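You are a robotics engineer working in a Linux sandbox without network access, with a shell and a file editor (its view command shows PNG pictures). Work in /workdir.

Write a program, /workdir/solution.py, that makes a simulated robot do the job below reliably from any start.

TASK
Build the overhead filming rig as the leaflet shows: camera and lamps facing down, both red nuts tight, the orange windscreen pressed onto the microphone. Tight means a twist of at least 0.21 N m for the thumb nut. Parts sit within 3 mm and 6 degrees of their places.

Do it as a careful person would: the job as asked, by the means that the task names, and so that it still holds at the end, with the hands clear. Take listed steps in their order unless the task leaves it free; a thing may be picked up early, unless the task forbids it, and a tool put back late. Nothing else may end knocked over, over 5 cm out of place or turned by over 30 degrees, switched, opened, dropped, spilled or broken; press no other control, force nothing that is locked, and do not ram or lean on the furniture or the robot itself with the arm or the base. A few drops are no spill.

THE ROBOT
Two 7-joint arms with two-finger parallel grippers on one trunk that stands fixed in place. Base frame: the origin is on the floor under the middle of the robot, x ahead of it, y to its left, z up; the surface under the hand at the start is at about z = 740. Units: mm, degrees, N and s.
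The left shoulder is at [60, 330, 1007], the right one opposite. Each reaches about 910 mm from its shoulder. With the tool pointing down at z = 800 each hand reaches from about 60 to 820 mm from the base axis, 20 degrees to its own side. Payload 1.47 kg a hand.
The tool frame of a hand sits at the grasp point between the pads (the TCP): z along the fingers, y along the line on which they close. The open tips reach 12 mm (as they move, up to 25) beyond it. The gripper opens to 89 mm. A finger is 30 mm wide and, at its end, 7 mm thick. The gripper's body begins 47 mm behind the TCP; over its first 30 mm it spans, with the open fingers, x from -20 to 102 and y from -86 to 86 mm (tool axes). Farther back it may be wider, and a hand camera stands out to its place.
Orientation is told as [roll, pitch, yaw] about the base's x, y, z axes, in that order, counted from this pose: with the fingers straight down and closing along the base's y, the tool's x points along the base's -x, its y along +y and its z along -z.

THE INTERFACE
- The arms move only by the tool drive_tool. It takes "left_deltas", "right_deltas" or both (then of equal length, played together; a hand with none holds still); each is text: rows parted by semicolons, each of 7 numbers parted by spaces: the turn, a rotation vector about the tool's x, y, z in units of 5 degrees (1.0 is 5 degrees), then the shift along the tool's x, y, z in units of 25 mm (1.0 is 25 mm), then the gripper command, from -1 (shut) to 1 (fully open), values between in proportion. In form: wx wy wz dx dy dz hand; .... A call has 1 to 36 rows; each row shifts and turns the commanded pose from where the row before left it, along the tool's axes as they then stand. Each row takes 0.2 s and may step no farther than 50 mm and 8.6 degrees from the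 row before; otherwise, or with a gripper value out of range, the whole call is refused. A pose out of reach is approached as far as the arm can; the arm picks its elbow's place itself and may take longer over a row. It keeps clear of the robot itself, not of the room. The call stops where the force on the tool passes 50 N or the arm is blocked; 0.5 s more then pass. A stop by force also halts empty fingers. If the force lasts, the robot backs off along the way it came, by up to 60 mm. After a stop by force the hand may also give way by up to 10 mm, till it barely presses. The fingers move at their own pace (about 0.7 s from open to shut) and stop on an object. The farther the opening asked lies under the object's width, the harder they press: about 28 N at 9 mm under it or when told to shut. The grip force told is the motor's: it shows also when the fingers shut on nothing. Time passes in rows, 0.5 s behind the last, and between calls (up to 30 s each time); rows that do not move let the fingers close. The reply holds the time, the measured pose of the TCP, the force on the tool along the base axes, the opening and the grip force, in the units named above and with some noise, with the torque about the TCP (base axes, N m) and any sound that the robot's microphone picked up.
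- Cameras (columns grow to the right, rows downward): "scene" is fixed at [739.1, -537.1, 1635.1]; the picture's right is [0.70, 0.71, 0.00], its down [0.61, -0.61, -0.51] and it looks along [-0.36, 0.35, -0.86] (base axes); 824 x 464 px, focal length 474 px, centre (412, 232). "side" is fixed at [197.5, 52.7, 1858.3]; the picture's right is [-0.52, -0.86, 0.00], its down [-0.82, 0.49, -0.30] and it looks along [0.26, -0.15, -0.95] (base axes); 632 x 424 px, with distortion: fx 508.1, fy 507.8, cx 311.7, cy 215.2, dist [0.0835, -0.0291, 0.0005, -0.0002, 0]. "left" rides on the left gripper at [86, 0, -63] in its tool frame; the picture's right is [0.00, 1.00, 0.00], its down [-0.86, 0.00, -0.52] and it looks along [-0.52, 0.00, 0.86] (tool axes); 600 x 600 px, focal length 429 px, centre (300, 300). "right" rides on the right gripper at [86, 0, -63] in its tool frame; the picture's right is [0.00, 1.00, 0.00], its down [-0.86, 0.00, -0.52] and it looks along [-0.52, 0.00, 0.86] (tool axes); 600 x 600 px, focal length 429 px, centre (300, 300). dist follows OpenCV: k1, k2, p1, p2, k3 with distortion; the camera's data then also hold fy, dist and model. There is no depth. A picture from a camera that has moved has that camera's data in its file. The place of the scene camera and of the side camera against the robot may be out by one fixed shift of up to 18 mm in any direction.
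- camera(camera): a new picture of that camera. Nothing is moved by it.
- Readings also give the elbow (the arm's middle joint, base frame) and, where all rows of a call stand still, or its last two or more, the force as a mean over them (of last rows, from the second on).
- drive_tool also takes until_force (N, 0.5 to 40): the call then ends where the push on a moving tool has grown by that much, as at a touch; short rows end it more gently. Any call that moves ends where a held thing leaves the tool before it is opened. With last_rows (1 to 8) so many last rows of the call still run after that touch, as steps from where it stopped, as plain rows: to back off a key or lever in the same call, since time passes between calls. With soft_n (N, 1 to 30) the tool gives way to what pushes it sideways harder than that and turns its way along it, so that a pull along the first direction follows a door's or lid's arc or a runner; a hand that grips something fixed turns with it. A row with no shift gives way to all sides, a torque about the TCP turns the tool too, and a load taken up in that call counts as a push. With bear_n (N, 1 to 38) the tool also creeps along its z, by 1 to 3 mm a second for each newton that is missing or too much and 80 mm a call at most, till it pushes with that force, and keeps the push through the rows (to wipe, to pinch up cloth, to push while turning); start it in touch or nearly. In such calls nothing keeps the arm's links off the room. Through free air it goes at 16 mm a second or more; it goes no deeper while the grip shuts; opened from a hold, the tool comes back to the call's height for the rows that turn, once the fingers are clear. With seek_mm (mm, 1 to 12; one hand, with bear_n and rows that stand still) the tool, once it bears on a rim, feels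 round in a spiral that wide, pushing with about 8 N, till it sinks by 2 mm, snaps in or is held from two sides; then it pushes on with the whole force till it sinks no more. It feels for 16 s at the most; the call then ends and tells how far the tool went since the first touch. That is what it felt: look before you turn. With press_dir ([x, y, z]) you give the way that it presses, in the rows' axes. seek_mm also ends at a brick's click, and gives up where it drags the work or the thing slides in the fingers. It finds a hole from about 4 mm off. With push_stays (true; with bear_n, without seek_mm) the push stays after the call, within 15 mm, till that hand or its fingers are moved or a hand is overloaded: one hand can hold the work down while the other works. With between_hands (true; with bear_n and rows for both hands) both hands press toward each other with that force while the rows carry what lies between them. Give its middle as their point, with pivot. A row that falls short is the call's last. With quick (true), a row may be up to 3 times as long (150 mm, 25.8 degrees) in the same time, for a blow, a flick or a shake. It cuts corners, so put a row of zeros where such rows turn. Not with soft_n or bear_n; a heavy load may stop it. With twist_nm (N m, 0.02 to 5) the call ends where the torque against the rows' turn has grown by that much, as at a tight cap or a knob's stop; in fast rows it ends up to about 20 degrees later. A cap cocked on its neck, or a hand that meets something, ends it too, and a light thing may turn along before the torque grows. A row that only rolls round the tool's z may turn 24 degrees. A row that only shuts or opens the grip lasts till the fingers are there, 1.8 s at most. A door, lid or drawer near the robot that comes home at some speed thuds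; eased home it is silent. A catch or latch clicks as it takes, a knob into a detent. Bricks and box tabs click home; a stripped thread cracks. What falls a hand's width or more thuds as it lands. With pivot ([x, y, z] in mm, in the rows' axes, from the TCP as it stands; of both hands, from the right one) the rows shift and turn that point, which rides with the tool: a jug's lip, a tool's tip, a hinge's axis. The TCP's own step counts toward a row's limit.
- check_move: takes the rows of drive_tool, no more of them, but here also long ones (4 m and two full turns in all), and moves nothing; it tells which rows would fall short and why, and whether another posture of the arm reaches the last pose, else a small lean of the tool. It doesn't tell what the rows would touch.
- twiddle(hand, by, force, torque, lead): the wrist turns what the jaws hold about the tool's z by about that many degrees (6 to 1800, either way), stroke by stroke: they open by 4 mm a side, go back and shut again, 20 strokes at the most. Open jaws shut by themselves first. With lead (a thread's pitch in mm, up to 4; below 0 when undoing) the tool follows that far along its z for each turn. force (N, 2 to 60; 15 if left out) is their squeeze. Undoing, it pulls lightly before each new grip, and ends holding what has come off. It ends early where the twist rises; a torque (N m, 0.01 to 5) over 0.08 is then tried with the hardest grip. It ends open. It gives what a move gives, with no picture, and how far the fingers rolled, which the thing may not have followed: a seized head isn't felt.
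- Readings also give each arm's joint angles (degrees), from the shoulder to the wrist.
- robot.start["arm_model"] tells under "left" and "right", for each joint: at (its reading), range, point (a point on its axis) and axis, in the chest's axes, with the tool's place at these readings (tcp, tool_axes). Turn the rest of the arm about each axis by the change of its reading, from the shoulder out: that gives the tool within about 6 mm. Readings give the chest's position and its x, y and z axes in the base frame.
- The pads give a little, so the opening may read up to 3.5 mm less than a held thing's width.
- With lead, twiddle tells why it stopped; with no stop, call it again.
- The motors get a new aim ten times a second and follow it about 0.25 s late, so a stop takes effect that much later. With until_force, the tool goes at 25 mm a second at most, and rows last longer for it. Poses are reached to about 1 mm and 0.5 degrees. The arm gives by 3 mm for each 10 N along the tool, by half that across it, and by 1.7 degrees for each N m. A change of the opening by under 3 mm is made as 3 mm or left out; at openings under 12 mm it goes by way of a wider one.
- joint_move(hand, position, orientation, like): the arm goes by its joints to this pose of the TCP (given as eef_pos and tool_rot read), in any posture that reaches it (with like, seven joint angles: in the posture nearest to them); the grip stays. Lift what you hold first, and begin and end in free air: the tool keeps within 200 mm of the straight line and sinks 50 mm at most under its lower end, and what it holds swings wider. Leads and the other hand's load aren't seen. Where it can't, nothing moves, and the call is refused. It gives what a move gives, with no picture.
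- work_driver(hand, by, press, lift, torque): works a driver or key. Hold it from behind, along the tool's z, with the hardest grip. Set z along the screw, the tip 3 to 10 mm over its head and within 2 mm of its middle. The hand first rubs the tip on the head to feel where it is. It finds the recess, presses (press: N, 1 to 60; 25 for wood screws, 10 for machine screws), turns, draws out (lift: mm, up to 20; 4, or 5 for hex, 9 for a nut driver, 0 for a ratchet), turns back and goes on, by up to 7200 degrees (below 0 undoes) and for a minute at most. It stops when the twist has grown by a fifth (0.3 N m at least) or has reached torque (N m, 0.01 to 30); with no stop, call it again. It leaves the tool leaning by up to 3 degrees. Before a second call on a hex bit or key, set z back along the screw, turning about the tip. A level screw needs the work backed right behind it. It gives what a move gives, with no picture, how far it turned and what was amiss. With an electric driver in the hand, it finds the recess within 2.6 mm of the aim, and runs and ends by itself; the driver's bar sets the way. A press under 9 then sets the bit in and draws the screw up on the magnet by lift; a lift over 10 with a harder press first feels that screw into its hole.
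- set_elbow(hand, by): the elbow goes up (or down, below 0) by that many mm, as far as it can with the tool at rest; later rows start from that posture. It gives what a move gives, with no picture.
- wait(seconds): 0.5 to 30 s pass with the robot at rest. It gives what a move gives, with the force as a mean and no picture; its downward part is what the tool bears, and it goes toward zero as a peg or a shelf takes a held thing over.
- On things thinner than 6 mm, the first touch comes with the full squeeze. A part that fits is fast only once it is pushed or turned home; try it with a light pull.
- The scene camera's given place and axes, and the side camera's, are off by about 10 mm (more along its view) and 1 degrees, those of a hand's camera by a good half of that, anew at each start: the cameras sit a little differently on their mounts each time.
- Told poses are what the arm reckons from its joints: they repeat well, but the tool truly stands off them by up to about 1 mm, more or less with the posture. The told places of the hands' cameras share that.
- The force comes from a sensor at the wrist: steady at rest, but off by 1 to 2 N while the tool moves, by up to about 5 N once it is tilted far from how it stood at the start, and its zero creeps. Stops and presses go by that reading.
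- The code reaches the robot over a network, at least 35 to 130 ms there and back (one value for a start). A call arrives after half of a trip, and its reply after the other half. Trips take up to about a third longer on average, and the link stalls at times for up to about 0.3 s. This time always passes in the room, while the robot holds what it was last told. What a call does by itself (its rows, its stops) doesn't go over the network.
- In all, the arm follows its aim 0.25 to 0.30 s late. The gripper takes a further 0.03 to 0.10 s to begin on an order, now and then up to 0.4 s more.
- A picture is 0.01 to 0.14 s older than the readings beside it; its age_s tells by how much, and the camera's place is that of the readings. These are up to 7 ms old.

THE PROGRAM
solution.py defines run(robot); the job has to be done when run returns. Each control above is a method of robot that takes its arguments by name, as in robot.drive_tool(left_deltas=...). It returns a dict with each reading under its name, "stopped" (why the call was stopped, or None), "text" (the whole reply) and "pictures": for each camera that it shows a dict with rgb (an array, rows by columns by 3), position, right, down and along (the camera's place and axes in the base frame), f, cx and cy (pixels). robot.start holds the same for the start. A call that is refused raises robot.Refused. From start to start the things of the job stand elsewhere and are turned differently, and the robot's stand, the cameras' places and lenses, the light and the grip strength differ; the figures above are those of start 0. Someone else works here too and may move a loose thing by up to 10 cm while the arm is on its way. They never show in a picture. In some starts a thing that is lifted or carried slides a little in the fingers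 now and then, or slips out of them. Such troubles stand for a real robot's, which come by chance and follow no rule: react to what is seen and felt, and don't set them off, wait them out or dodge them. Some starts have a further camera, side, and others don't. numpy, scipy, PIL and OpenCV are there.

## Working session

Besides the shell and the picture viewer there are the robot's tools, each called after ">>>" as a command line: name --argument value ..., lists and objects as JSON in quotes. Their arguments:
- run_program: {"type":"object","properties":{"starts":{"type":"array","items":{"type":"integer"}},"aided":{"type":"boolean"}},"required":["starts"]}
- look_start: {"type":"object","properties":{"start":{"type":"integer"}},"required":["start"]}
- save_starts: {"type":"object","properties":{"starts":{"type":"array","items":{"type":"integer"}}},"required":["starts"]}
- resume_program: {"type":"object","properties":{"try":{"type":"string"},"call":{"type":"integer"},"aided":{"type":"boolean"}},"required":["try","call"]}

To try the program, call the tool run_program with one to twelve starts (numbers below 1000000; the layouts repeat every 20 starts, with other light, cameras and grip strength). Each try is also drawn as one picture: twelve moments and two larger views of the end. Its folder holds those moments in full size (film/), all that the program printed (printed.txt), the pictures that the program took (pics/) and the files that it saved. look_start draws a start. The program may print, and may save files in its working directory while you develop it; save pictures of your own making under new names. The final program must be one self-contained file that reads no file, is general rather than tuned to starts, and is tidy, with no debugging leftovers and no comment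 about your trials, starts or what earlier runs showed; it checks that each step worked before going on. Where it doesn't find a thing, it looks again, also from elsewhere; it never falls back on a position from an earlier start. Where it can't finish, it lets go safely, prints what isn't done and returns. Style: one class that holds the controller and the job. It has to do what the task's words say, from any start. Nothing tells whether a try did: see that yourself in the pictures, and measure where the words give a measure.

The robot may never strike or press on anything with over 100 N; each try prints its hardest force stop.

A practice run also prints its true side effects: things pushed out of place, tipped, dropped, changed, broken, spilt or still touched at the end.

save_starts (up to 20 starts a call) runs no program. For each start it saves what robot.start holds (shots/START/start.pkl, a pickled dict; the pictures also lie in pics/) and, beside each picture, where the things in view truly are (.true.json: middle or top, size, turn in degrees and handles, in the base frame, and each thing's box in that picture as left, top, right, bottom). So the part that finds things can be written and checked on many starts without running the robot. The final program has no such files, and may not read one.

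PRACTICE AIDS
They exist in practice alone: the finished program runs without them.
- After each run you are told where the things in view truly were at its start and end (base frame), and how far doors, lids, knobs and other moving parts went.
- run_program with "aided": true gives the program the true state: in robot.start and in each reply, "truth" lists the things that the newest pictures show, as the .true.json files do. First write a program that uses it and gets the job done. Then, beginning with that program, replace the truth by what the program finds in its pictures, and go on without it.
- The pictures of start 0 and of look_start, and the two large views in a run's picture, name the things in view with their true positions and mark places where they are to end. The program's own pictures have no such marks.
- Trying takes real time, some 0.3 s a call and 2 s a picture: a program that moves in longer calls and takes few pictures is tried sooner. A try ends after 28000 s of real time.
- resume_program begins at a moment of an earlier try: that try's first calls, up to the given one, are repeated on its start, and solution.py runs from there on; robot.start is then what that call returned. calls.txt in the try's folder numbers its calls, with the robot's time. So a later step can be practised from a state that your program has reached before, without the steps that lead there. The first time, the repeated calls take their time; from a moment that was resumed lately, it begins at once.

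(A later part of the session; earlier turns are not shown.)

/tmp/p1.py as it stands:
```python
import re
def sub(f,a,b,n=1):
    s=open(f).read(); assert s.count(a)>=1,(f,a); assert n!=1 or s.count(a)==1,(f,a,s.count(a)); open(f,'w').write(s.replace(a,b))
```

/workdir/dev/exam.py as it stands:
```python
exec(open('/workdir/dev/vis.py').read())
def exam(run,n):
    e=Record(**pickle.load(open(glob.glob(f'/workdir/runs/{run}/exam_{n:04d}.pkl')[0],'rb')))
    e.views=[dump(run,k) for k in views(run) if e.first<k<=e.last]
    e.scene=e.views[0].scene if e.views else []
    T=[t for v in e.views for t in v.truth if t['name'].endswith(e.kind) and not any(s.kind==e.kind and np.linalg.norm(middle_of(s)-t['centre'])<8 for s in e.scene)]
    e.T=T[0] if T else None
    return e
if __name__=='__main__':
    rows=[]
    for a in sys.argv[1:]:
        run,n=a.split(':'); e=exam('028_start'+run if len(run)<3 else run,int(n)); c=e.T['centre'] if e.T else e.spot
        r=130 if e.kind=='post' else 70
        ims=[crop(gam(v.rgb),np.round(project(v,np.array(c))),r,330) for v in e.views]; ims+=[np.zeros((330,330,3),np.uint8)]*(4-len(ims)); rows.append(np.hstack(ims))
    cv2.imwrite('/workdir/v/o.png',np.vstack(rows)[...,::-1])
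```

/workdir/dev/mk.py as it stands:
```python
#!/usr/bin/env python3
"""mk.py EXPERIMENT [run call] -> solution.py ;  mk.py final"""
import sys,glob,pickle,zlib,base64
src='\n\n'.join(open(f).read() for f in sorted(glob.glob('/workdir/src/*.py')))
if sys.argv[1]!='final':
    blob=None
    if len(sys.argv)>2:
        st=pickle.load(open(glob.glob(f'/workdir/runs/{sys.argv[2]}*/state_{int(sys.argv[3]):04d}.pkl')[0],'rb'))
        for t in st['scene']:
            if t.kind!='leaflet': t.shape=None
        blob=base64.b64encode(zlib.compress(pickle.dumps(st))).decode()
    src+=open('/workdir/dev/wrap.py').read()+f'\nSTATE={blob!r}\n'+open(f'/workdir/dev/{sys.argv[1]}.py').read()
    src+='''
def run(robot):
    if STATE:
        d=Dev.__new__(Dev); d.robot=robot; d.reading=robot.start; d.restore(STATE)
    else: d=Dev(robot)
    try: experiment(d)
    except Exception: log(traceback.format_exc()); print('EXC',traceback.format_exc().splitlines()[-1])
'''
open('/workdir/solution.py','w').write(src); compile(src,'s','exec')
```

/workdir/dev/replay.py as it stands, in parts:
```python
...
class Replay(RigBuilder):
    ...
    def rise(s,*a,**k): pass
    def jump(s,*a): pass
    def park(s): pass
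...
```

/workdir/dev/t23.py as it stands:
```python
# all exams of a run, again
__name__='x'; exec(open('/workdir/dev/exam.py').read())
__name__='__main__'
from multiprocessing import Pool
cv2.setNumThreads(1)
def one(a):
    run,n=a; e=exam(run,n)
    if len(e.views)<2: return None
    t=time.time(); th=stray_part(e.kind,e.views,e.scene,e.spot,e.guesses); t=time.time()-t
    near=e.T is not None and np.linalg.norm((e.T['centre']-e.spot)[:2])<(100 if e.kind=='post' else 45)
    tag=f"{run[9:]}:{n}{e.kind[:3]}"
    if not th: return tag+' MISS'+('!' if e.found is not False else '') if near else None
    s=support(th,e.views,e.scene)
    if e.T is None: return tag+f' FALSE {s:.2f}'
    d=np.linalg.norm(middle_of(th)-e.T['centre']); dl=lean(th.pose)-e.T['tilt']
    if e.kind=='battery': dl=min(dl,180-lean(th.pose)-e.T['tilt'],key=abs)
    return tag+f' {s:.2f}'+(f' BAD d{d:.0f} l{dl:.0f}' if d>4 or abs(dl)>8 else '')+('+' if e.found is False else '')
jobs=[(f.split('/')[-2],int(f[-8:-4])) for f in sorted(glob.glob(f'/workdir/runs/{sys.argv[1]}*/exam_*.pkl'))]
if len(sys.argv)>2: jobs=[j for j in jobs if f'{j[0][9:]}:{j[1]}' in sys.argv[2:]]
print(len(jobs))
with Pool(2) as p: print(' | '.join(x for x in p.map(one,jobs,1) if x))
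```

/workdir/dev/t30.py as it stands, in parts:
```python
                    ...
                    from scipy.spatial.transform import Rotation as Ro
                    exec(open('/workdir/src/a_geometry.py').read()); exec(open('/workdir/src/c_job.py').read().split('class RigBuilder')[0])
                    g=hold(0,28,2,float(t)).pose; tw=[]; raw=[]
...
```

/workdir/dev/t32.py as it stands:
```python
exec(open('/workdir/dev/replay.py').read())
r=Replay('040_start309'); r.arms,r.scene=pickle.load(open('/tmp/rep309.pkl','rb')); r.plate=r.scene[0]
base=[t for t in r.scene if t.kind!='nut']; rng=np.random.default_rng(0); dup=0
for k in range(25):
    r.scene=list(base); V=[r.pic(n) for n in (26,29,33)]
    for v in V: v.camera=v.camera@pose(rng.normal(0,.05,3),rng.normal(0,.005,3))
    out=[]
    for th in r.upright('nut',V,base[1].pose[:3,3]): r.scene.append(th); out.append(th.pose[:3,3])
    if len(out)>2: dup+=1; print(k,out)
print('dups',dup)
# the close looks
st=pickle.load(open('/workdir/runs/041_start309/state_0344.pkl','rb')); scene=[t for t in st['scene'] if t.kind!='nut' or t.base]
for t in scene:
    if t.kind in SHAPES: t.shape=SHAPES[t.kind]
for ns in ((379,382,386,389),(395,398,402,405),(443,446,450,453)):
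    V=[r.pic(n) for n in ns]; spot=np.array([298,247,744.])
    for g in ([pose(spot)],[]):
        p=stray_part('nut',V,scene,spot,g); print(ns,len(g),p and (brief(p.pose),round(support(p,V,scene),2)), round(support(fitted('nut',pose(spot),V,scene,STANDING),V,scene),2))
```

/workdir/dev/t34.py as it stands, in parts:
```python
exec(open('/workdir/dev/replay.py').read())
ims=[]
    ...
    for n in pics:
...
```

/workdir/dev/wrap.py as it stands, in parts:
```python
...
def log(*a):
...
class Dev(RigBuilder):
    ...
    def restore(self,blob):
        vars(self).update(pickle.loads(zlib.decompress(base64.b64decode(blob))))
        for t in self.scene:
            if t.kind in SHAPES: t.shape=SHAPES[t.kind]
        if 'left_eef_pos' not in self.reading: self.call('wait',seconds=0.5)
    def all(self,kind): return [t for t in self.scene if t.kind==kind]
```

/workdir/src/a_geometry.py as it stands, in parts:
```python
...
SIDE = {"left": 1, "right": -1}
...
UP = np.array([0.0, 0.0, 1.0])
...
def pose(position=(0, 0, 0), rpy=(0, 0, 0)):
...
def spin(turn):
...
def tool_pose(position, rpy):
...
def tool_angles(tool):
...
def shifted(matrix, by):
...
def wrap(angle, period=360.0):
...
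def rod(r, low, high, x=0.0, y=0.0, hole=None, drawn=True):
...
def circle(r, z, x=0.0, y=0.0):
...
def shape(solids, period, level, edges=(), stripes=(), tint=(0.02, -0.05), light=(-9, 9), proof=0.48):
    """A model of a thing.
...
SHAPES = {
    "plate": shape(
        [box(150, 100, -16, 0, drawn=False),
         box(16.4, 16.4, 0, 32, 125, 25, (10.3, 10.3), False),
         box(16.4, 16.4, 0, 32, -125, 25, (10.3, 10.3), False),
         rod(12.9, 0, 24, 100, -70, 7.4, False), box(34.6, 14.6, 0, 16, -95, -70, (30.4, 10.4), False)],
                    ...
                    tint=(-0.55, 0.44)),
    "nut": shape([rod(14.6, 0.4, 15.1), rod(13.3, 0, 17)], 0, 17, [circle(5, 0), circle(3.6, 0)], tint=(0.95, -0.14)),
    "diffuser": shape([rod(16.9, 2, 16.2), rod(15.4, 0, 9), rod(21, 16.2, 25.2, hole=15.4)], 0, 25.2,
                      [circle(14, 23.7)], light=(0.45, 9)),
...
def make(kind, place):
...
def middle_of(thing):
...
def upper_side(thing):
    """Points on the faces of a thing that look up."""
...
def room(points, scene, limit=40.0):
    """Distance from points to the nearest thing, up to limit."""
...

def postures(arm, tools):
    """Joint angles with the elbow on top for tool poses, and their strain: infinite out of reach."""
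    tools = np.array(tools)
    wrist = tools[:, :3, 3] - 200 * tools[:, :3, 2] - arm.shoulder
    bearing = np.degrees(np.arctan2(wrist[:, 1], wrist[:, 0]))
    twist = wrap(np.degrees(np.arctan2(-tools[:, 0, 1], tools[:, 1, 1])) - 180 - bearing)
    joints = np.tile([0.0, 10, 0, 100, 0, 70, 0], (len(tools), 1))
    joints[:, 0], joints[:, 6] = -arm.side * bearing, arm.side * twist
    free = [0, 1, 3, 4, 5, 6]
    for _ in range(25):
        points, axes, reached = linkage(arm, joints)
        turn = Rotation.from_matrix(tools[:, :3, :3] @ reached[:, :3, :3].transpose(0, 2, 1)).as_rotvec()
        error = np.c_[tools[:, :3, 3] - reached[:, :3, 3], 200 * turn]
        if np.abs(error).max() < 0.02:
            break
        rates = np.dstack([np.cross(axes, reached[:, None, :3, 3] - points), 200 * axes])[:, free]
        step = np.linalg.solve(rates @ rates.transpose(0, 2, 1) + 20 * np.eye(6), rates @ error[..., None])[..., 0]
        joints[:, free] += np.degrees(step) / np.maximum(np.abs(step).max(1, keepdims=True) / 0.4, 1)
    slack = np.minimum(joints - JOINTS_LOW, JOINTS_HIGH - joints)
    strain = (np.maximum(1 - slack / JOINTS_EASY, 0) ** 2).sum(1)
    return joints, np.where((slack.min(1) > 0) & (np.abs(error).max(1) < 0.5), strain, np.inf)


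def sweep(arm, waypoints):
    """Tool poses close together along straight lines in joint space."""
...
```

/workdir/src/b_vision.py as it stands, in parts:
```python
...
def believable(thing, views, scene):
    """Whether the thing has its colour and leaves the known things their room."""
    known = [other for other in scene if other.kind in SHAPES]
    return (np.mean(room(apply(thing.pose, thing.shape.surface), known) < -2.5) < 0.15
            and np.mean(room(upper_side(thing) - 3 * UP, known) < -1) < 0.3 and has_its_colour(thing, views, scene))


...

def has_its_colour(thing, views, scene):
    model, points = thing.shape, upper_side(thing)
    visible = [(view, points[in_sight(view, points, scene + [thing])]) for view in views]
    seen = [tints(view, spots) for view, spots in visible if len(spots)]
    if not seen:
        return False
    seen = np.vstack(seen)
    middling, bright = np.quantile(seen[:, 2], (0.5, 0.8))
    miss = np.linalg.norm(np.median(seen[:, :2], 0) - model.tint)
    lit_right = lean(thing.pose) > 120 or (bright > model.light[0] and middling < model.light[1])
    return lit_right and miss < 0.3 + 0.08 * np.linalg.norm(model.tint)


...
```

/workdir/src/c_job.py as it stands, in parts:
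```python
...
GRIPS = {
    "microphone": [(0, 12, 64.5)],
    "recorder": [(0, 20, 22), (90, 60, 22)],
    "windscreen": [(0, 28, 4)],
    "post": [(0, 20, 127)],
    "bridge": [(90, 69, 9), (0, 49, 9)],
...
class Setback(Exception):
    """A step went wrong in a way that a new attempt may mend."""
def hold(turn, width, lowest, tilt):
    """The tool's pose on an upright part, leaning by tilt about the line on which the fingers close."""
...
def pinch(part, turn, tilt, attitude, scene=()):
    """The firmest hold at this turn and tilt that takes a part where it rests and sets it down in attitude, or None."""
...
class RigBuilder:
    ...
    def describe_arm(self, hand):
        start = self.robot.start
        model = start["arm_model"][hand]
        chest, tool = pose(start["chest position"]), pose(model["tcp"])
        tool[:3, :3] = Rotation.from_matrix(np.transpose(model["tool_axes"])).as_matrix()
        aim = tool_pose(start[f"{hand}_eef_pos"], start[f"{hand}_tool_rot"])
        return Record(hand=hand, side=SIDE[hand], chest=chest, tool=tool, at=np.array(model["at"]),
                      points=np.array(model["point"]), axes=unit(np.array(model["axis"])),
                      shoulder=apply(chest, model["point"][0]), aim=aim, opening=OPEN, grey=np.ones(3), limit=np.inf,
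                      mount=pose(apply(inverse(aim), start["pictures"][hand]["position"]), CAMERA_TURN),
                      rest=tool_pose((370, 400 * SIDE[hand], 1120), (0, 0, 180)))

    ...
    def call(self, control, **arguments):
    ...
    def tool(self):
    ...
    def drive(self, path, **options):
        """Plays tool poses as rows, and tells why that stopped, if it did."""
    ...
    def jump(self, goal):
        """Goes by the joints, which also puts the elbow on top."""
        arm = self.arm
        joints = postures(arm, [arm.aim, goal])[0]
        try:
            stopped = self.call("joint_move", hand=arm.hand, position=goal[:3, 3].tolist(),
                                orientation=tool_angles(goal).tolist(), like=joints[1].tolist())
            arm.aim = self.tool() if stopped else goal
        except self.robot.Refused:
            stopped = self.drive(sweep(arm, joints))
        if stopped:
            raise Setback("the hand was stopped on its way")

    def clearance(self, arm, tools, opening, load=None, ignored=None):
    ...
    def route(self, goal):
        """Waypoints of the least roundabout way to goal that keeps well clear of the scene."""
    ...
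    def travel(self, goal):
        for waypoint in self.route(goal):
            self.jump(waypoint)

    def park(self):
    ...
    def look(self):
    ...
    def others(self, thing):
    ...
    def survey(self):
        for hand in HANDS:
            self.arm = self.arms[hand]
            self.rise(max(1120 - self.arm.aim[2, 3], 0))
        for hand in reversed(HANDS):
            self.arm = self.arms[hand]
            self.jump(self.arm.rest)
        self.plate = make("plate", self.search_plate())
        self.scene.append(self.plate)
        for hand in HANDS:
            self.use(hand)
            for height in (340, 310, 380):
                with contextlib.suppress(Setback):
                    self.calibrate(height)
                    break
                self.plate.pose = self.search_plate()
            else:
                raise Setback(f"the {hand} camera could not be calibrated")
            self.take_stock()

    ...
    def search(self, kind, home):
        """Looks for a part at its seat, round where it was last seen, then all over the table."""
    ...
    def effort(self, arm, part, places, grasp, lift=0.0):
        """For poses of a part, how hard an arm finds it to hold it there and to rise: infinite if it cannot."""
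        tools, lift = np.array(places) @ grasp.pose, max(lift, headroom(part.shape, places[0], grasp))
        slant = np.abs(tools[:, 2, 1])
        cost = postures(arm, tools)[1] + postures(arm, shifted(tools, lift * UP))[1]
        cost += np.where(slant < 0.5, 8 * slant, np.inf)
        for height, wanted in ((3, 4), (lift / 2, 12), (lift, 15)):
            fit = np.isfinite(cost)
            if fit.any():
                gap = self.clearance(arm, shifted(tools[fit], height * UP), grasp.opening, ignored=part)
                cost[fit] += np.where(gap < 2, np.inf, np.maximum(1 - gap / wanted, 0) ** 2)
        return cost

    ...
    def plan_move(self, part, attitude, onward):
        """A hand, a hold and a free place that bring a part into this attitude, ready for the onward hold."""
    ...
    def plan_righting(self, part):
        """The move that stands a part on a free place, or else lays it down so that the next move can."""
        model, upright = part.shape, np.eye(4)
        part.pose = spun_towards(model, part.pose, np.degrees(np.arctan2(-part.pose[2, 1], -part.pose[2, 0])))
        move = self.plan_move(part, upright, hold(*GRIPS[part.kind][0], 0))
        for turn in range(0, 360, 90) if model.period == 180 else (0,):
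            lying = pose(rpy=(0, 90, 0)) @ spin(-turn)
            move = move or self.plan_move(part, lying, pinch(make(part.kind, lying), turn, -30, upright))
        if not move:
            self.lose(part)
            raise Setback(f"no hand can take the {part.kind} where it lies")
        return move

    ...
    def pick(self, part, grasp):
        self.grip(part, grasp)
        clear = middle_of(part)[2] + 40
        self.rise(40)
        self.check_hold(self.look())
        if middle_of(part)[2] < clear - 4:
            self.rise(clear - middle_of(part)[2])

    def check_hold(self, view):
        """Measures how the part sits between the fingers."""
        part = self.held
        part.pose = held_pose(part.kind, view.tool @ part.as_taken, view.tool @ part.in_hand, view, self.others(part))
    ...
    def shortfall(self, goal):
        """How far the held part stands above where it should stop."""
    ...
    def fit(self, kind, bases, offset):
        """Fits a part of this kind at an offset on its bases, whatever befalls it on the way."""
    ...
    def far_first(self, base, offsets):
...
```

View /workdir/v/o.png

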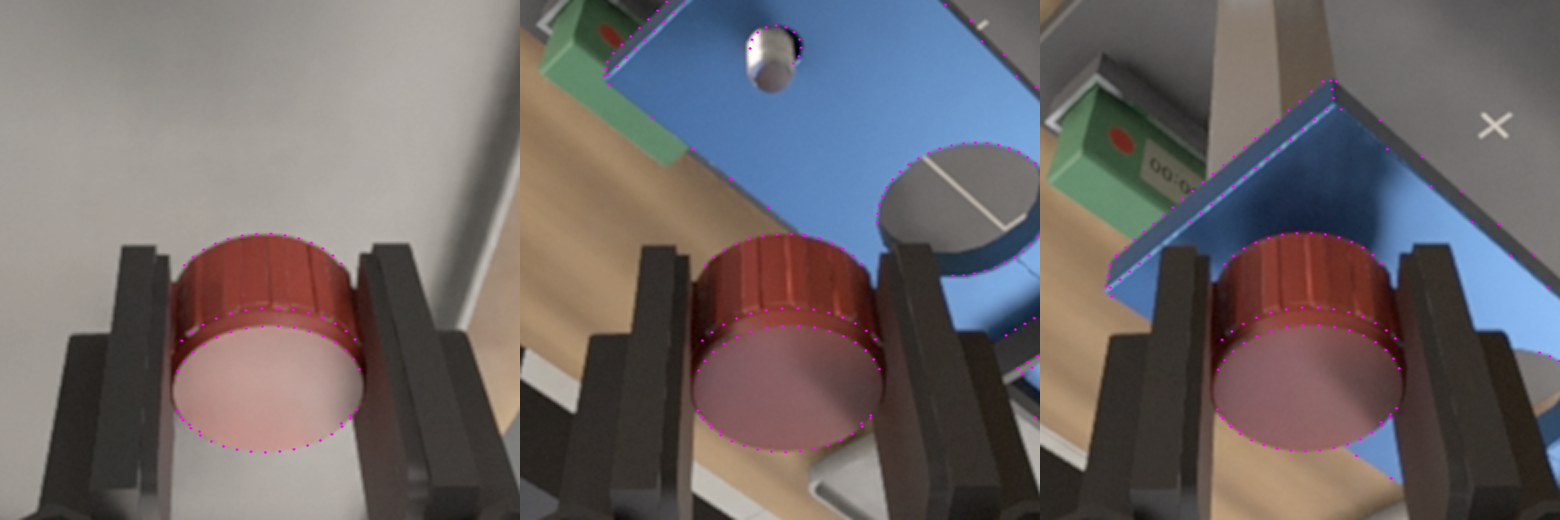

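```bash
cd /workdir; for f in $(grep -l REFUSED runs/0[2-4]*/log.txt); do echo == $f; grep -B1 -A1 REFUSED $f | grep -v REFUSED | grep -v '^--' | sed 's/ F\[.*J\[/ J[/' | cut -c1-260; done; grep -h -i -E "short|reach|limit|clear of" runs/0[34]*/log.txt | grep -v SHORT | sed 's/.*J\[[^]]*\]//' | sed 's/[-0-9.]\+/N/g' | cut -c1-150| sort | uniq -c | sort -rn | head -20
```

```text
== runs/027_start43/log.txt
hold post 0.59 0.65 d[ 1.1 -0.5 -0. ] r[-0.2 -0.3  0.1] vs truth [ 1.  -0.3  0.1] tilt 68/68
  #179 t296.8 l drive35  p[722.7, 52.7, 1021.3] [0.2, 44.5, -177.7] e[-0.6 -0.6  0.1] J[70, 35, -54, 94, 13, 23, 23]
== runs/027_start47/log.txt
  #200 t307.7 r drive1  p[369.9, -399.7, 1119.8] [0.0, 0.0, -179.8] e[-0.1  0.3 -0.2] J[-11, -29, 0, 119, 0, 90, -12]
  #201 t315.4 r drive33  p[312.3, 256.2, 1060.6] [-1.3, 14.6, -120.9] e[-0.6 -0.1  0.2] J[38, 24, 37, 79, -17, 67, 17]
  #202 t319.2 r drive15  p[345.0, 329.3, 817.9] [-0.1, 8.1, -120.4] e[0.1 0.3 0.5] J[50, 57, 29, 61, -30, 59, 20]
== runs/028_start21/log.txt
hold nut 0.47 0.52 d[-1.3  0.1 -0.9] r[ 0.1 -1.2  0. ] vs truth [ 0.8  0.4 -0.2] tilt 179/179
  #579 t1020.5 l drive25  p[575.1, 516.1, 863.0] [-0.7, 66.2, 99.5] e[-0.3 -0.4  0.2] J[-58, 50, 24, 81, 37, 88, -130]
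== runs/028_start24/log.txt
  #618 picture
  #619 t1309.0 r drive26  p[141.5, -289.3, 919.0] [-49.8, 12.1, 15.1] e[19.1 27.5 -2. ] J[80, -36, -4, 162, -16, 102, -119] right hand out of reach, approached as far as the arm can: row 21 (row 21: the arm would meet the robot's body; short by 3.0 mm and 3.0 
  #644 picture
  #645 t1378.2 r drive26  p[148.9, -299.8, 886.2] [-50.3, 21.0, 12.0] e[12.2 18.1  4.3] J[79, -27, -14, 163, -19, 96, -124] right hand out of reach, approached as far as the arm can: row 23 (row 23: the arm would meet the robot's body; short by 5.0 mm and 6.0 
== runs/028_start27/log.txt
hold windscreen 0.56 0.58 d[ 0.7 -0.   0.2] r[-0.   0.2 -0.1] vs truth [ 0.4  0.1 -0.9] tilt 90/90
  #322 t524.3 r drive15  p[364.1, 285.8, 1073.1] [18.4, 34.9, -45.0] e[0.4 0.6 1.6] J[56, 22, 0, 82, 36, 53, -89]
  #618 t1060.3 r drive1  p[370.1, -399.7, 1120.0] [0.2, 0.1, -179.9] e[0.1 0.3 0. ] J[-12, -30, 0, 119, 0, 90, -12]
  #619 t1067.9 r drive33  p[313.9, 256.3, 1061.0] [-1.0, 14.9, -119.4] e[-0.3  0.  -0.3] J[38, 24, 37, 79, -17, 66, 15]
  #667 t1136.1 r drive1  p[370.4, -400.3, 1120.4] [-0.1, 0.1, 179.9] e[ 0.4 -0.3  0.4] J[-11, -29, 0, 119, 0, 90, -12]
  #668 t1143.7 r drive33  p[311.9, 255.9, 1059.0] [-1.4, 14.7, -121.5] e[-1.3  0.1 -1.2] J[38, 24, 37, 79, -17, 66, 18]
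== runs/028_start29/log.txt
  #408 t842.0 r drive1  p[369.9, -400.0, 1119.7] [0.0, 0.0, -179.8] e[-0.1  0.  -0.3] J[-12, -29, 0, 119, 0, 90, -12] stops so far: 1, the hardest at 50 N
  #409 t850.0 r drive36  p[247.4, 323.1, 842.2] [-2.4, -0.4, -95.0] e[2.9 0.6 0.1] J[57, 54, 29, 60, -22, 70, -1] stops so far: 1, the hardest at 50 N
== runs/029_start107/log.txt
  #214 t356.5 r drive1  p[370.1, -399.9, 1119.9] [0.1, 0.1, -180.0] e[ 0.1  0.1 -0.1] J[-12, -29, 0, 119, 0, 90, -12]
  #215 t364.0 r drive33  p[310.6, 259.7, 1062.3] [-1.2, 14.8, -121.1] e[-0.2  0.3  0.2] J[39, 24, 37, 78, -18, 67, 18]
  #216 t367.7 r drive15  p[343.2, 334.2, 819.5] [0.1, 8.1, -120.5] e[0.2 1.1 1. ] J[51, 58, 29, 59, -29, 60, 20]
== runs/033_start117/log.txt
hold nut 0.27 0.46 d[-0.7 -0.   0.5] r[ 0.2  0.6 -0. ] vs truth [-0.2 -0.9 -0.3] tilt 180/0
  #467 t809.6 r drive31  p[616.9, 237.6, 815.9] [0.1, 53.3, -99.8] e[-0.1  0.5 -0.1] J[17, 65, 39, 73, 27, 13, -80]
== runs/033_start119/log.txt
hold nut 0.49 0.53 d[-0.2 -0.  -0.2] r[-0.   0.2  0.1] vs truth [ 0.4 -0.8 -1.1] tilt 91/90
  #460 t743.5 r drive35  p[493.1, 214.1, 864.6] [-0.1, 67.7, 160.3] e[ 0.3 -0.1  0.8] J[98, 67, -51, 74, -26, 55, 107]
== runs/033_start121/log.txt
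  #1014 t1527.3 r joint  p[322.8, 103.6, 1231.0] [-26.0, 13.9, 152.8] e[ 0.9  0.2 -0.5] J[60, -11, 3, 95, -13, 69, 89]
  #1015 t1535.3 r drive32  p[456.4, 391.3, 816.2] [0.4, 52.5, -149.2] e[ 0.2 -0.1 -0.1] J[67, 64, -6, 58, -64, 25, 88]
```

```bash
cd /workdir; cat > /tmp/p2.py <<'EOF'
exec(open('/tmp/p1.py').read())
A,B,C='/workdir/src/a_geometry.py','/workdir/src/b_vision.py','/workdir/src/c_job.py'
sub(A,'''    "nut": shape([rod(14.6, 0.4, 15.1), rod(13.3, 0, 17)], 0, 17, [circle(5, 0), circle(3.6, 0)], tint=(0.95, -0.14)),
''','''    "nut": shape([rod(14.6, 0.4, 15.1), rod(13.3, 0, 17, drawn=False)], 0, 17,
                 [circle(13.3, 17), circle(5, 0), circle(3.6, 0)], tint=(0.95, -0.14), proof=0.4),
''')
sub(B,'''    """Whether the thing has its colour and leaves the known things their room."""
    known = [other for other in scene if other.kind in SHAPES]
    return (np.mean''','''    """Whether the thing has its colour, is not one of the known things and leaves them their room."""
    known = [other for other in scene if other.kind in SHAPES]
    if any(other.kind == thing.kind and np.linalg.norm(middle_of(other) - middle_of(thing)) < 12 for other in known):
        return False
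    return (np.mean''')
sub(B,'''def has_its_colour(thing, views, scene):
    model, points = thing.shape, upper_side(thing)
''','''def has_its_colour(thing, views, scene):
    """Whether the thing is as bright as it should be, and has its tint in some view, as glare may spoil the others."""
    model, points = thing.shape, upper_side(thing)
''')
sub(B,'''    seen = np.vstack(seen)
    middling, bright = np.quantile(seen[:, 2], (0.5, 0.8))
    miss = np.linalg.norm(np.median(seen[:, :2], 0) - model.tint)
''','''    middling, bright = np.quantile(np.vstack(seen)[:, 2], (0.5, 0.8))
    miss = min(np.linalg.norm(np.median(colours[:, :2], 0) - model.tint)
               for colours in seen if 2 * len(colours) > max(map(len, seen)))
''')
sub(C,'''                self.check_hold(self.look())
            if self.shortfall(goal) > min(entered, 4):
                self.drive([self.arm.aim] * 8, bear_n=max(push, 9), seek_mm=reach, press_dir=(-home[2, :3]).tolist())
            if -6 < self.shortfall(goal) <= entered:
                return
''','''                self.check_hold(self.look())
            landed = self.shortfall(goal)
            if landed > min(entered, 4):
                self.drive([self.arm.aim] * 8, bear_n=max(push, 9), seek_mm=reach, press_dir=(-home[2, :3]).tolist())
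            if -6 < self.shortfall(goal) <= (min(entered, landed - 1.5) if landed > entered else entered):
                return
''')
sub(C,'''        """Goes by the joints, which also puts the elbow on top."""
        arm = self.arm
        joints = postures(arm, [arm.aim, goal])[0]
        try:
            stopped = self.call("joint_move", hand=arm.hand, position=goal[:3, 3].tolist(),
                                orientation=tool_angles(goal).tolist(), like=joints[1].tolist())
            arm.aim = self.tool() if stopped else goal
        except self.robot.Refused:
            stopped = self.drive(sweep(arm, joints))
        if stopped:
            raise Setback("the hand was stopped on its way")
''','''        """Goes by the joints, which also puts the elbow on top; False if the hand does not get there."""
        arm = self.arm
        joints = postures(arm, [arm.aim, goal])[0]
        try:
            stopped = self.call("joint_move", hand=arm.hand, position=goal[:3, 3].tolist(),
                                orientation=tool_angles(goal).tolist(), like=joints[1].tolist())
        except self.robot.Refused:
            path = sweep(arm, joints)
            stopped = any(self.drive(list(leg)) or np.linalg.norm((self.tool() - arm.aim)[:3, 3]) > 12
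                          for leg in np.array_split(path, len(path) // 6 + 1))
        arm.aim = self.tool() if stopped else goal
        return not stopped
''')
sub(C,'''        for waypoint in self.route(goal):
            self.jump(waypoint)
''','''        if not all(self.jump(waypoint) for waypoint in self.route(goal)):
            self.arm.unreached.append(goal)
            raise Setback("the hand was stopped on its way")
''')
sub(C,'''            self.jump(self.arm.rest)
''','''            if not self.jump(self.arm.rest):
                raise Setback(f"the {hand} hand does not get out of the way")
''')
sub(C,'''rest=tool_pose((370, 400 * SIDE[hand], 1120), (0, 0, 180)))''','''rest=tool_pose((370, 400 * SIDE[hand], 1120), (0, 0, 180)), unreached=[])''')
sub(C,'''        cost += np.where(slant < 0.5, 8 * slant, np.inf)
''','''        cost += np.where(slant < 0.5, 8 * slant, np.inf)
        for goal in arm.unreached:
            cost += 5 * np.exp(-(np.linalg.norm(wrist(tools) - wrist(goal), axis=1) / 150) ** 2)
''')
sub(A,'''def postures(arm, tools):''','''def wrist(tools):
    return tools[..., :3, 3] - 200 * tools[..., :3, 2]


def postures(arm, tools):''')
sub(A,'''    wrist = tools[:, :3, 3] - 200 * tools[:, :3, 2] - arm.shoulder
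    bearing = np.degrees(np.arctan2(wrist[:, 1], wrist[:, 0]))
''','''    outward = wrist(tools) - arm.shoulder
    bearing = np.degrees(np.arctan2(outward[:, 1], outward[:, 0]))
''')
sub('/workdir/dev/wrap.py',"        if 'left_eef_pos' not in","        for a in self.arms.values(): a.unreached=getattr(a,'unreached',[])\n        if 'left_eef_pos' not in")
sub('/workdir/dev/replay.py',"def jump(s,*a): pass","def jump(s,*a): return True")
EOF
cp -r src bak/src_2300b; python3 /tmp/p2.py; OMP_NUM_THREADS=1 python3 dev/t32.py; OMP_NUM_THREADS=1 python3 dev/t34.py
```

```text
dups 0
(379, 382, 386, 389) 1 ('[296.82 247.46 744.53] lean 0', np.float64(0.78)) 0.78
(379, 382, 386, 389) 0 ('[296.82 247.46 744.53] lean 0', np.float64(0.78)) 0.78
(395, 398, 402, 405) 1 ('[296.75 247.48 744.26] lean 0', np.float64(0.77)) 0.79
(395, 398, 402, 405) 0 ('[296.75 247.48 744.26] lean 0', np.float64(0.77)) 0.79
(443, 446, 450, 453) 1 ('[296.91 247.3  744.64] lean 0', np.float64(0.76)) 0.76
(443, 446, 450, 453) 0 ('[296.91 247.3  744.64] lean 0', np.float64(0.76)) 0.76
316 [639.25 245.88 742.17] [638.4  246.05 757.  ] lean 177 0.7124433164027187
446 True 0.56 0.54 True (np.float64(56.43077653377654), np.float64(90.5))
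480 True 0.52 0.52 True (np.float64(51.860460592937095), np.float64(90.26666666666665))
515 True 0.49 0.53 True (np.float64(48.84562147676698), np.float64(90.13333333333334))
549 True 0.49 0.53 True (np.float64(49.47152414584733), np.float64(90.26666666666665))
318 [523.61 257.61 745.  ] [523.71 258.66 743.98] lean 0 0.7501412459576764
458 True 0.46 0.5 True (np.float64(35.98563053650554), np.float64(68.88333333333334))
488 True 0.6 0.65 False (np.float64(44.62960807242443), np.float64(64.83333333333333))
```

```bash
cd /workdir; cat > dev/e11.py <<'EOF'
def experiment(d):
    bridge=d.all('bridge')[0]
    nut=min(d.all('nut'),key=lambda t:t.pose[1,3]); nut.pose=nut.pose@pose((0,0,17),(180,0,0))
    for at in d.far_first(bridge, [(125, 0, 8), (-125, 0, 8)]): d.fit("nut", [bridge], at)
    log('END')
EOF
python3 dev/mk.py e11 041_start309 244; grep -n checkpoint runs/041_start309/log.txt; (OMP_NUM_THREADS=1 nohup python3 dev/t23.py 033 > /tmp/t23_033.txt 2>&1 &) 
```

```text
82:== checkpoint 72 microphone
115:== checkpoint 100 recorder
184:== checkpoint 163 windscreen
215:== checkpoint 189 post
247:== checkpoint 216 post
282:== checkpoint 244 bridge
378:== checkpoint 344 nut
475:== checkpoint 445 nut
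```

>>> resume_program --try "041_start309" --call 244 --aided true

```text
start 309: the program ran to its end; ended at 434 s after 24 calls; force stops 0; side effects: none; picture: runs/043_start309/film.png
truly, at the start (base frame, mm): filming plate middle [444.0, 19.0, 764.0], turned -88.0 degrees; camera bridge middle [467.0, 441.0, 762.0], turned -157.0 degrees; square post middle [525.0, 301.0, 833.0], turned -92.0 degrees; lamp diffuser middle [403.0, -218.0, 756.0], turned -90.0 degrees; puck lamp middle [508.0, -218.0, 764.0], turned -90.0 degrees; square post middle [522.0, 236.0, 833.0], turned -92.0 degrees; lamp diffuser middle [403.0, -293.0, 756.0], turned -90.0 degrees; puck lamp middle [508.0, -293.0, 764.0], turned -90.0 degrees; video camera middle [303.0, -238.0, 765.0], turned -90.0 degrees; camera battery middle [303.0, -353.0, 759.0], turned -90.0 degrees; sound recorder middle [456.0, -368.0, 770.0], turned 0.0 degrees; microphone middle [432.0, 240.0, 784.0], turned -92.0 degrees; thumb nut middle [300.0, 315.0, 752.0], turned -92.0 degrees; thumb nut middle [298.0, 247.0, 752.0], turned -92.0 degrees; microphone windscreen middle [385.0, 307.0, 761.0], turned -92.0 degrees; camera tray middle [408.0, -293.0, 748.0], turned -90.0 degrees
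truly, at the end (base frame, mm): filming plate middle [444.0, 19.0, 764.0], turned -88.0 degrees; camera bridge middle [469.0, 19.0, 924.0], turned -88.0 degrees; square post middle [465.0, 145.0, 845.0], turned -88.0 degrees; lamp diffuser middle [403.0, -218.0, 756.0], turned -90.0 degrees; puck lamp middle [508.0, -218.0, 764.0], turned -90.0 degrees; square post middle [472.0, -105.0, 845.0], turned -88.0 degrees; lamp diffuser middle [403.0, -293.0, 756.0], turned -90.0 degrees; puck lamp middle [508.0, -293.0, 764.0], turned -90.0 degrees; video camera middle [303.0, -238.0, 765.0], turned -90.0 degrees; camera battery middle [303.0, -353.0, 759.0], turned -90.0 degrees; sound recorder middle [371.0, 112.0, 782.0], turned 91.0 degrees; microphone middle [376.0, -83.0, 796.0], turned -26.0 degrees; thumb nut middle [300.0, 315.0, 752.0], turned -92.0 degrees; thumb nut middle [298.0, 247.0, 752.0], turned -92.0 degrees; microphone windscreen middle [376.0, -83.0, 836.0], turned -151.0 degrees; frame tray middle [416.0, 325.0, 754.0], turned -92.0 degrees
Trying again, as the hand was stopped on its way.
Trying again, as the hand was stopped on its way.
Trying again, as the hand was stopped on its way.
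Trying again, as the hand was stopped on its way.
EXC <run_path>.Setback: the hand was stopped on its way
```

```bash
cd /workdir; sed 's/ F\[.*J\[/ J[/' runs/043_start309/log.txt | cut -c1-420
```

```text
PLAN nut None 0.3s
RIGHT nut r w29/41 g1.0 60>-30 lean 180>90 at [ 464.  -351.9  759.2] 3s
  #245 t394.4 l joint  p[473.1, 239.2, 1070.0] [0.0, -0.2, -179.1] e[ 0.8 -1.1 -0.7] J[12, -10, 0, 111, 0, 79, 13]
  #246 t395.7 l joint  p[370.2, 399.7, 1120.4] [0.0, 0.0, -179.8] e[ 0.2 -0.3  0.4] J[-11, -29, 0, 119, 0, 90, -12]
  #247 t397.4 r drive1  p[370.2, -399.9, 1119.4] [0.2, 0.0, 179.9] e[ 0.2  0.1 -0.6] J[-12, -29, 0, 119, 0, 90, -12]
  #248 t399.9 r joint  p[451.2, -122.1, 1086.7] [13.1, 12.8, 162.1] e[0.3 0.4 0.4] J[34, -5, 2, 104, -17, 85, 58]
  #249 t401.5 r joint  p[381.3, 61.2, 1057.3] [4.8, 26.8, 153.7] e[-0.4  0.5  0.4] J[59, 6, 3, 96, -27, 82, 95]
  #250 t403.8 r joint  p[217.2, 214.3, 1018.6] [-16.0, 32.1, 141.2] e[ 1.  -0.3  0.3] J[86, 19, 1, 88, -36, 80, 131]
REFUSED joint_move it found no way there; nothing moved
  #251 t405.8 r drive5  p[219.6, 217.0, 1010.2] [-16.0, 33.2, 141.7] e[-18.2 -14.7  46.8] J[86, 20, 1, 88, -37, 79, 131] right hand out of reach, approached as far as the arm can: row 2 (row 2: the arm would meet the other arm; short by 6.0 mm and 1.0 degrees)
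SETBACK the hand was stopped on its way
  #252 t407.4 r wait {'seconds': 1.0} p[219.4, 217.8, 1010.1] [-16.0, 33.2, 141.7] e[-0.2  0.8 -0.1] J[86, 20, 1, 88, -37, 79, 131]
PLAN nut None 0.3s
RIGHT nut r w29/41 g1.4 52>-38 lean 180>90 at [ 464.  -351.9  759.2] 3s
  #253 t411.6 r drive1  p[219.4, 217.8, 1010.1] [-16.0, 33.2, 141.7] e[0. 0. 0.] J[86, 20, 1, 88, -37, 79, 131]
REFUSED joint_move it found no way there; nothing moved
  #254 t412.8 r drive4  p[220.5, 218.3, 1008.7] [-15.7, 33.7, 141.9] e[-37.3 -15.9  41. ] J[86, 21, 1, 88, -37, 80, 131] right hand out of reach, approached as far as the arm can: row 2 (row 2: the arm would meet the other arm; short by 19.0 mm and 4.0 degrees)
SETBACK the hand was stopped on its way
  #255 t414.4 r wait {'seconds': 1.0} p[220.4, 218.2, 1008.8] [-15.7, 33.6, 141.9] e[-0.1 -0.1  0.1] J[86, 21, 1, 88, -37, 79, 131]
PLAN nut None 0.3s
RIGHT nut r w29/41 g1.0 60>-30 lean 180>90 at [ 464.  -351.9  759.2] 3s
  #256 t418.5 r drive1  p[220.4, 218.2, 1008.9] [-15.7, 33.6, 141.9] e[0.  0.  0.1] J[86, 21, 1, 88, -37, 79, 131]
REFUSED joint_move it found no way there; nothing moved
  #257 t419.8 r drive5  p[220.4, 218.2, 1008.9] [-15.8, 33.6, 141.9] e[-14.6 -18.7  35.5] J[86, 21, 1, 88, -37, 79, 131] right hand out of reach, approached as far as the arm can: row 2 (row 2: the arm would meet the other arm; short by 11.0 mm and 2.0 degrees)
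SETBACK the hand was stopped on its way
  #258 t421.4 r wait {'seconds': 1.0} p[220.4, 218.2, 1008.9] [-15.7, 33.6, 141.9] e[0. 0. 0.] J[86, 21, 1, 88, -37, 79, 131]
PLAN nut None 0.3s
RIGHT nut r w29/41 g1.4 52>-38 lean 180>90 at [ 464.  -351.9  759.2] 3s
  #259 t425.4 r drive1  p[220.4, 218.2, 1008.9] [-15.7, 33.6, 141.9] e[0. 0. 0.] J[86, 21, 1, 88, -37, 79, 131]
REFUSED joint_move it found no way there; nothing moved
  #260 t426.6 r drive5  p[221.0, 218.5, 1008.9] [-16.3, 33.9, 142.1] e[-52.3 -20.4  28.8] J[86, 20, 1, 89, -38, 79, 131] right hand out of reach, approached as far as the arm can: row 2 (row 2: the arm would meet the other arm; short by 17.0 mm and 4.0 degrees)
SETBACK the hand was stopped on its way
  #261 t428.2 r wait {'seconds': 1.0} p[221.3, 218.3, 1008.7] [-16.3, 33.9, 142.1] e[ 0.3 -0.2 -0.2] J[86, 20, 1, 89, -38, 79, 131]
PLAN nut None 0.3s
RIGHT nut r w29/41 g1.0 60>-30 lean 180>90 at [ 464.  -351.9  759.2] 3s
  #262 t432.4 r drive1  p[221.3, 218.3, 1008.7] [-16.3, 33.9, 142.1] e[0. 0. 0.] J[86, 20, 1, 89, -38, 79, 131]
REFUSED joint_move it found no way there; nothing moved
  #263 t433.6 r drive5  p[221.3, 218.3, 1008.7] [-16.3, 33.9, 142.1] e[-14.4 -18.9  35.2] J[86, 20, 1, 89, -38, 79, 131] right hand out of reach, approached as far as the arm can: row 2 (row 2: the arm would meet the other arm; short by 10.0 mm and 2.0 degrees)
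SETBACK the hand was stopped on its way
Traceback (most recent call last):
  File "solution.py", line 1832, in run
    try: experiment(d)
         ~~~~~~~~~~^^^
  File "solution.py", line 1825, in experiment
    for at in d.far_first(bridge, [(125, 0, 8), (-125, 0, 8)]): d.fit("nut", [bridge], at)
                                                                ~~~~~^^^^^^^^^^^^^^^^^^^^^
  File "solution.py", line 1808, in fit
    self.tossed=False; r=super().fit(kind,*a); self.save(kind); return r
                         ~~~~~~~~~~~^^^^^^^^^
  File "solution.py", line 1651, in fit
    if self.advance(part, seat):
       ~~~~~~~~~~~~^^^^^^^^^^^^
  File "solution.py", line 1789, in advance
    try: return super().advance(*a)
                ~~~~~~~~~~~~~~~^^^^
  File "solution.py", line 1624, in advance
    self.right(part)
    ~~~~~~~~~~^^^^^^
  File "solution.py", line 1466, in right
    self.pick(part, move.grasp)
    ~~~~~~~~~^^^^^^^^^^^^^^^^^^
  File "solution.py", line 1732, in pick
    return super().pick(part,grasp)
           ~~~~~~~~~~~~^^^^^^^^^^^^
  File "solution.py", line 1428, in pick
    self.grip(part, grasp)
    ~~~~~~~~~^^^^^^^^^^^^^
  File "solution.py", line 1409, in grip
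    self.travel(shifted(part.pose @ grasp.pose, lift * UP))
    ~~~~~~~~~~~^^^^^^^^^^^^^^^^^^^^^^^^^^^^^^^^^^^^^^^^^^^^
  File "solution.py", line 1087, in travel
    raise Setback("the hand was stopped on its way")
<run_path>.Setback: the hand was stopped on its way
```

```bash
cd /workdir; grep -c TOSS runs/033*/log.txt | tr '\n' ' '; echo; grep -h SETBACK runs/03[3-9]*/log.txt | sort | uniq -c | sort -rn; grep -h RIGHT runs/03[3-9]*/log.txt | cut -c1-110 | sort | awk '{print $2,$3,$6,$8}' | sort | uniq -c | sort -rn | head -60; ls dev; cat /tmp/t23_033.txt
```

```text
runs/033_start112/log.txt:10 runs/033_start113/log.txt:5 runs/033_start114/log.txt:6 runs/033_start115/log.txt:7 runs/033_start116/log.txt:8 runs/033_start117/log.txt:5 runs/033_start118/log.txt:8 runs/033_start119/log.txt:5 runs/033_start120/log.txt:9 runs/033_start121/log.txt:8 runs/033_start122/log.txt:11 runs/033_start126/log.txt:10 
     16 SETBACK the post slipped in the fingers
     15 SETBACK the lamp slipped in the fingers
     13 SETBACK the nut slipped in the fingers
     12 SETBACK the diffuser slipped in the fingers
      7 SETBACK the windscreen slipped in the fingers
      7 SETBACK the microphone slipped in the fingers
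      7 SETBACK the camera slipped in the fingers
      7 SETBACK the bridge slipped in the fingers
      6 SETBACK the battery slipped in the fingers
      5 SETBACK the nut is no longer where it was
      3 SETBACK the recorder slipped in the fingers
      2 SETBACK the nut does not get tight
      1 SETBACK the recorder did not stay in its seat
      1 SETBACK the fingers missed the nut on its stud
      1 SETBACK the fingers missed the diffuser
      1 SETBACK the fingers missed the battery
      2 battery l 59>-30 179>90
      2 battery l 52>-38 179>90
      1 recorder l 52>-38 180>90
      1 recorder l 45>-45 90>0
      1 nut r 58>-30 178>90
      1 nut r 51>-38 88>0
      1 nut r -36>52 178>90
      1 nut r -30>60 90>0
      1 nut r -23>67 91>0
      1 nut l -41>15 146>90
      1 nut l -30>60 90>0
      1 nut l -30>-30 90>90
      1 lamp r 0>-0 90>90
      1 lamp r -30>60 90>0
      1 lamp l 53>-38 90>0
      1 diffuser r 60>-30 180>90
      1 diffuser r -32>-15 73>90
      1 diffuser r -29>45 74>0
      1 camera r 16>-0 89>90
      1 camera r -37>52 89>0
      1 battery r 53>-38 91>0
      1 battery r 53>-38 90>0
      1 battery r 52>-38 180>90
      1 battery r -41>52 93>0
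      1 battery r -37>-8 120>90
      1 battery r -31>60 91>0
      1 battery l 60>-30 180>90
      1 battery l 52>-38 90>0
      1 battery l 52>-38 180>90
      1 battery l -37>52 90>0
      1 battery l -37>52 89>0
      1 battery l -31>60 91>0
P6.pkl
base0.py
base1.py
c_job_026.txt
cl
drops.py
e1.py
e10.py
e11.py
e2.py
e3.py
e4.py
e5.py
e6.py
e7.py
e8.py
e9.py
exam.py
exp_head.py
fitshape.py
held.pkl
held_set.py
held_trials.pkl
kin1.py
lg
ls
m1.py
m2.py
m3.py
m4.py
measure.py
mk.py
mounts.pkl
mounts2.pkl
off.py
replay.py
scenes.pkl
show.py
survey0.py
t1.py
t10.py
t11.py
t12.py
t13.py
t14.py
t15.py
t16.py
t17.py
t18.py
t19.py
t2.py
t20.py
t21.py
t22.py
t23.py
t24.py
t25.py
t26.py
t27.py
t28.py
t29.py
t3.py
t30.py
t31.py
t32.py
t33.py
t34.py
t35.py
t4.py
t5.py
t6.py
t7.py
t8.py
t9.py
truth.py
view.py
vis.py
wrap.py
167
```

```bash
cd /workdir; grep -l plan_righting dev/t*.py; for f in $(grep -l plan_righting dev/t*.py | tail -2); do echo "#### $f"; cat $f; done
```

```text
dev/t11.py
#### dev/t11.py
# offline: righting plans for the recorded drops
exec(open('/workdir/dev/drops.py').read())
from multiprocessing import Pool
cv2.setNumThreads(1)
D=drops(); PP=pickle.load(open('v/poses.pkl','rb'))
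def brief(P): return f"{P[:3,3].round()}{tool_angles(P).round()}"
def one(i):
    r=D[i]; v=dump(r.run,r.near[0]); B=builder(int(r.run.split('start')[1])); B.scene=v.scene; B.plate=v.scene[0]
    part=make(r.kind,PP[i]); B.scene.append(part); o=f"{i} {r.kind[:4]} t{r.T['tilt']}"; t=time.time()
    for step in range(4):
        if lean(part.pose)<45 and min(B.effort(a,part,alike(part.shape,part.pose),hold(*g,tl)).min() for a in B.arms.values() for g in GRIPS[r.kind] for tl in (0,16,30))<9: o+=' OK'; break
        try: m=B.plan_righting(part)
        except Setback as e: o+=' NONE'; break
        B.arm=B.arms[m.hand]; P=B.handiest(part,part.pose,m.grasp); sg=lambda T: np.sign(T[2,0])*(180-lean(T))
        o+=f" [{m.hand[0]} w{m.grasp.width:.0f} g{m.grasp.cost:.1f} c{m.cost:.1f} {sg(P@m.grasp.pose):.0f}>{sg(m.place@m.grasp.pose):.0f} lean{lean(m.place):.0f}]"
        part.pose=m.place
    return o+f" {time.time()-t:.0f}s"
idx=[int(a) for a in sys.argv[1:]] or [i for i in PP if D[i].T['tilt']>5 and i not in (0,3,5,7,9,17,20,32,47,48,49,55)]
with Pool(2) as p:
    for o in p.imap(one,idx): print(o,flush=True)
```

```bash
cd /workdir; cat > /tmp/p3.py <<'EOF'
exec(open('/tmp/p1.py').read())
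A,B,C='/workdir/src/a_geometry.py','/workdir/src/b_vision.py','/workdir/src/c_job.py'
sub(C,'''        """Goes by the joints, which also puts the elbow on top; False if the hand does not get there."""
''','''        """Goes by the joints, which also puts the elbow on top; False if the arm cannot get there."""
''')
sub(C,'''        except self.robot.Refused:
            path = sweep(arm, joints)
            stopped = any(self.drive(list(leg)) or np.linalg.norm((self.tool() - arm.aim)[:3, 3]) > 12
                          for leg in np.array_split(path, len(path) // 6 + 1))
        arm.aim = self.tool() if stopped else goal
        return not stopped
''','''        except self.robot.Refused:
            path = sweep(arm, joints)
            for first in range(0, len(path), 6):
                stopped = self.drive(path[first:first + 6])
                if stopped or np.linalg.norm((self.tool() - arm.aim)[:3, 3]) > 12:
                    break
        arrived = not stopped and np.linalg.norm((self.tool() - goal)[:3, 3]) <= 12
        arm.aim = goal if arrived else self.tool()
        if stopped:
            raise Setback("the hand was stopped on its way")
        return arrived
''')
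sub(C,'''            self.arm.unreached.append(goal)
            raise Setback("the hand was stopped on its way")
''','''            self.arm.unreached.append(goal)
            raise Setback("the robot is in its own way")
''')
sub(C,'''            if not self.jump(self.arm.rest):
                raise Setback(f"the {hand} hand does not get out of the way")
''','''            self.jump(self.arm.rest)
''')
sub(C,'''        cost = postures(arm, tools)[1] + postures(arm, shifted(tools, lift * UP))[1]
        cost += np.where(slant < 0.5, 8 * slant, np.inf)
        for goal in arm.unreached:
            cost += 5 * np.exp(-(np.linalg.norm(wrist(tools) - wrist(goal), axis=1) / 150) ** 2)
''','''        cost = postures(arm, tools)[1] + postures(arm, shifted(tools, lift * UP))[1]
        cost += np.where(slant < 0.5, 8 * slant, np.inf)
        for goal in arm.unreached:
            cost[np.linalg.norm(wrist(tools) + lift * UP - wrist(goal), axis=1) < 100] = np.inf
''')
sub(C,'''        """The move that stands a part on a free place, or else lays it down so that the next move can."""
        model, upright = part.shape, np.eye(4)
''','''        """The move that stands a part on a free place, or else sets it down so that further moves can."""
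        model = part.shape
''')
sub(C,'''        move = self.plan_move(part, upright, hold(*GRIPS[part.kind][0], 0))
        for turn in range(0, 360, 90) if model.period == 180 else (0,):
            lying = pose(rpy=(0, 90, 0)) @ spin(-turn)
            move = move or self.plan_move(part, lying, pinch(make(part.kind, lying), turn, -30, upright))
''','''        move = self.plan_move(part, np.eye(4), hold(*GRIPS[part.kind][0], 0))
        for tip, turn in itertools.product((90, 180), range(0, 360, 90) if model.period == 180 else (0,)):
            between, onward = (pose(rpy=(0, pitch, 0)) @ spin(-turn) for pitch in (tip, tip - 90))
            move = move or self.plan_move(part, between, pinch(make(part.kind, between), turn, 60 - tip, onward))
''')
EOF
python3 /tmp/p3.py; python3 - <<'EOF'
import re,glob,numpy as np
E=[]
for f in glob.glob('/workdir/runs/0[34]*/log.txt'):
    for l in open(f):
        m=re.search(r' joint .* e\[([^]]*)\]',l)
        if m: E.append((np.linalg.norm([float(x) for x in m.group(1).split()]),f,l[:60]))
E.sort(reverse=True); print(len(E),E[:4])
EOF
python3 dev/mk.py e11 041_start309 244; cat /tmp/t23_033.txt
```

```text
3187 [(np.float64(26.906876444507642), '/workdir/runs/033_start121/log.txt', '  #367 t551.1 l joint  p[550.4, 182.0, 1028.1] [0.0, 0.0, 91'), (np.float64(12.293087488503447), '/workdir/runs/041_start316/log.txt', '  #143 t232.9 l joint  p[525.4, -47.6, 968.4] [-0.5, -0.6, -'), (np.float64(2.7331300737432898), '/workdir/runs/033_start112/log.txt', '  #171 t274.4 l joint  p[504.2, -105.9, 892.1] [0.0, 0.4, 10'), (np.float64(2.238302928559939), '/workdir/runs/032_start103/log.txt', '  #385 t688.4 r joint  p[319.5, 347.6, 820.1] [-0.1, 8.1, -1')]
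167
```

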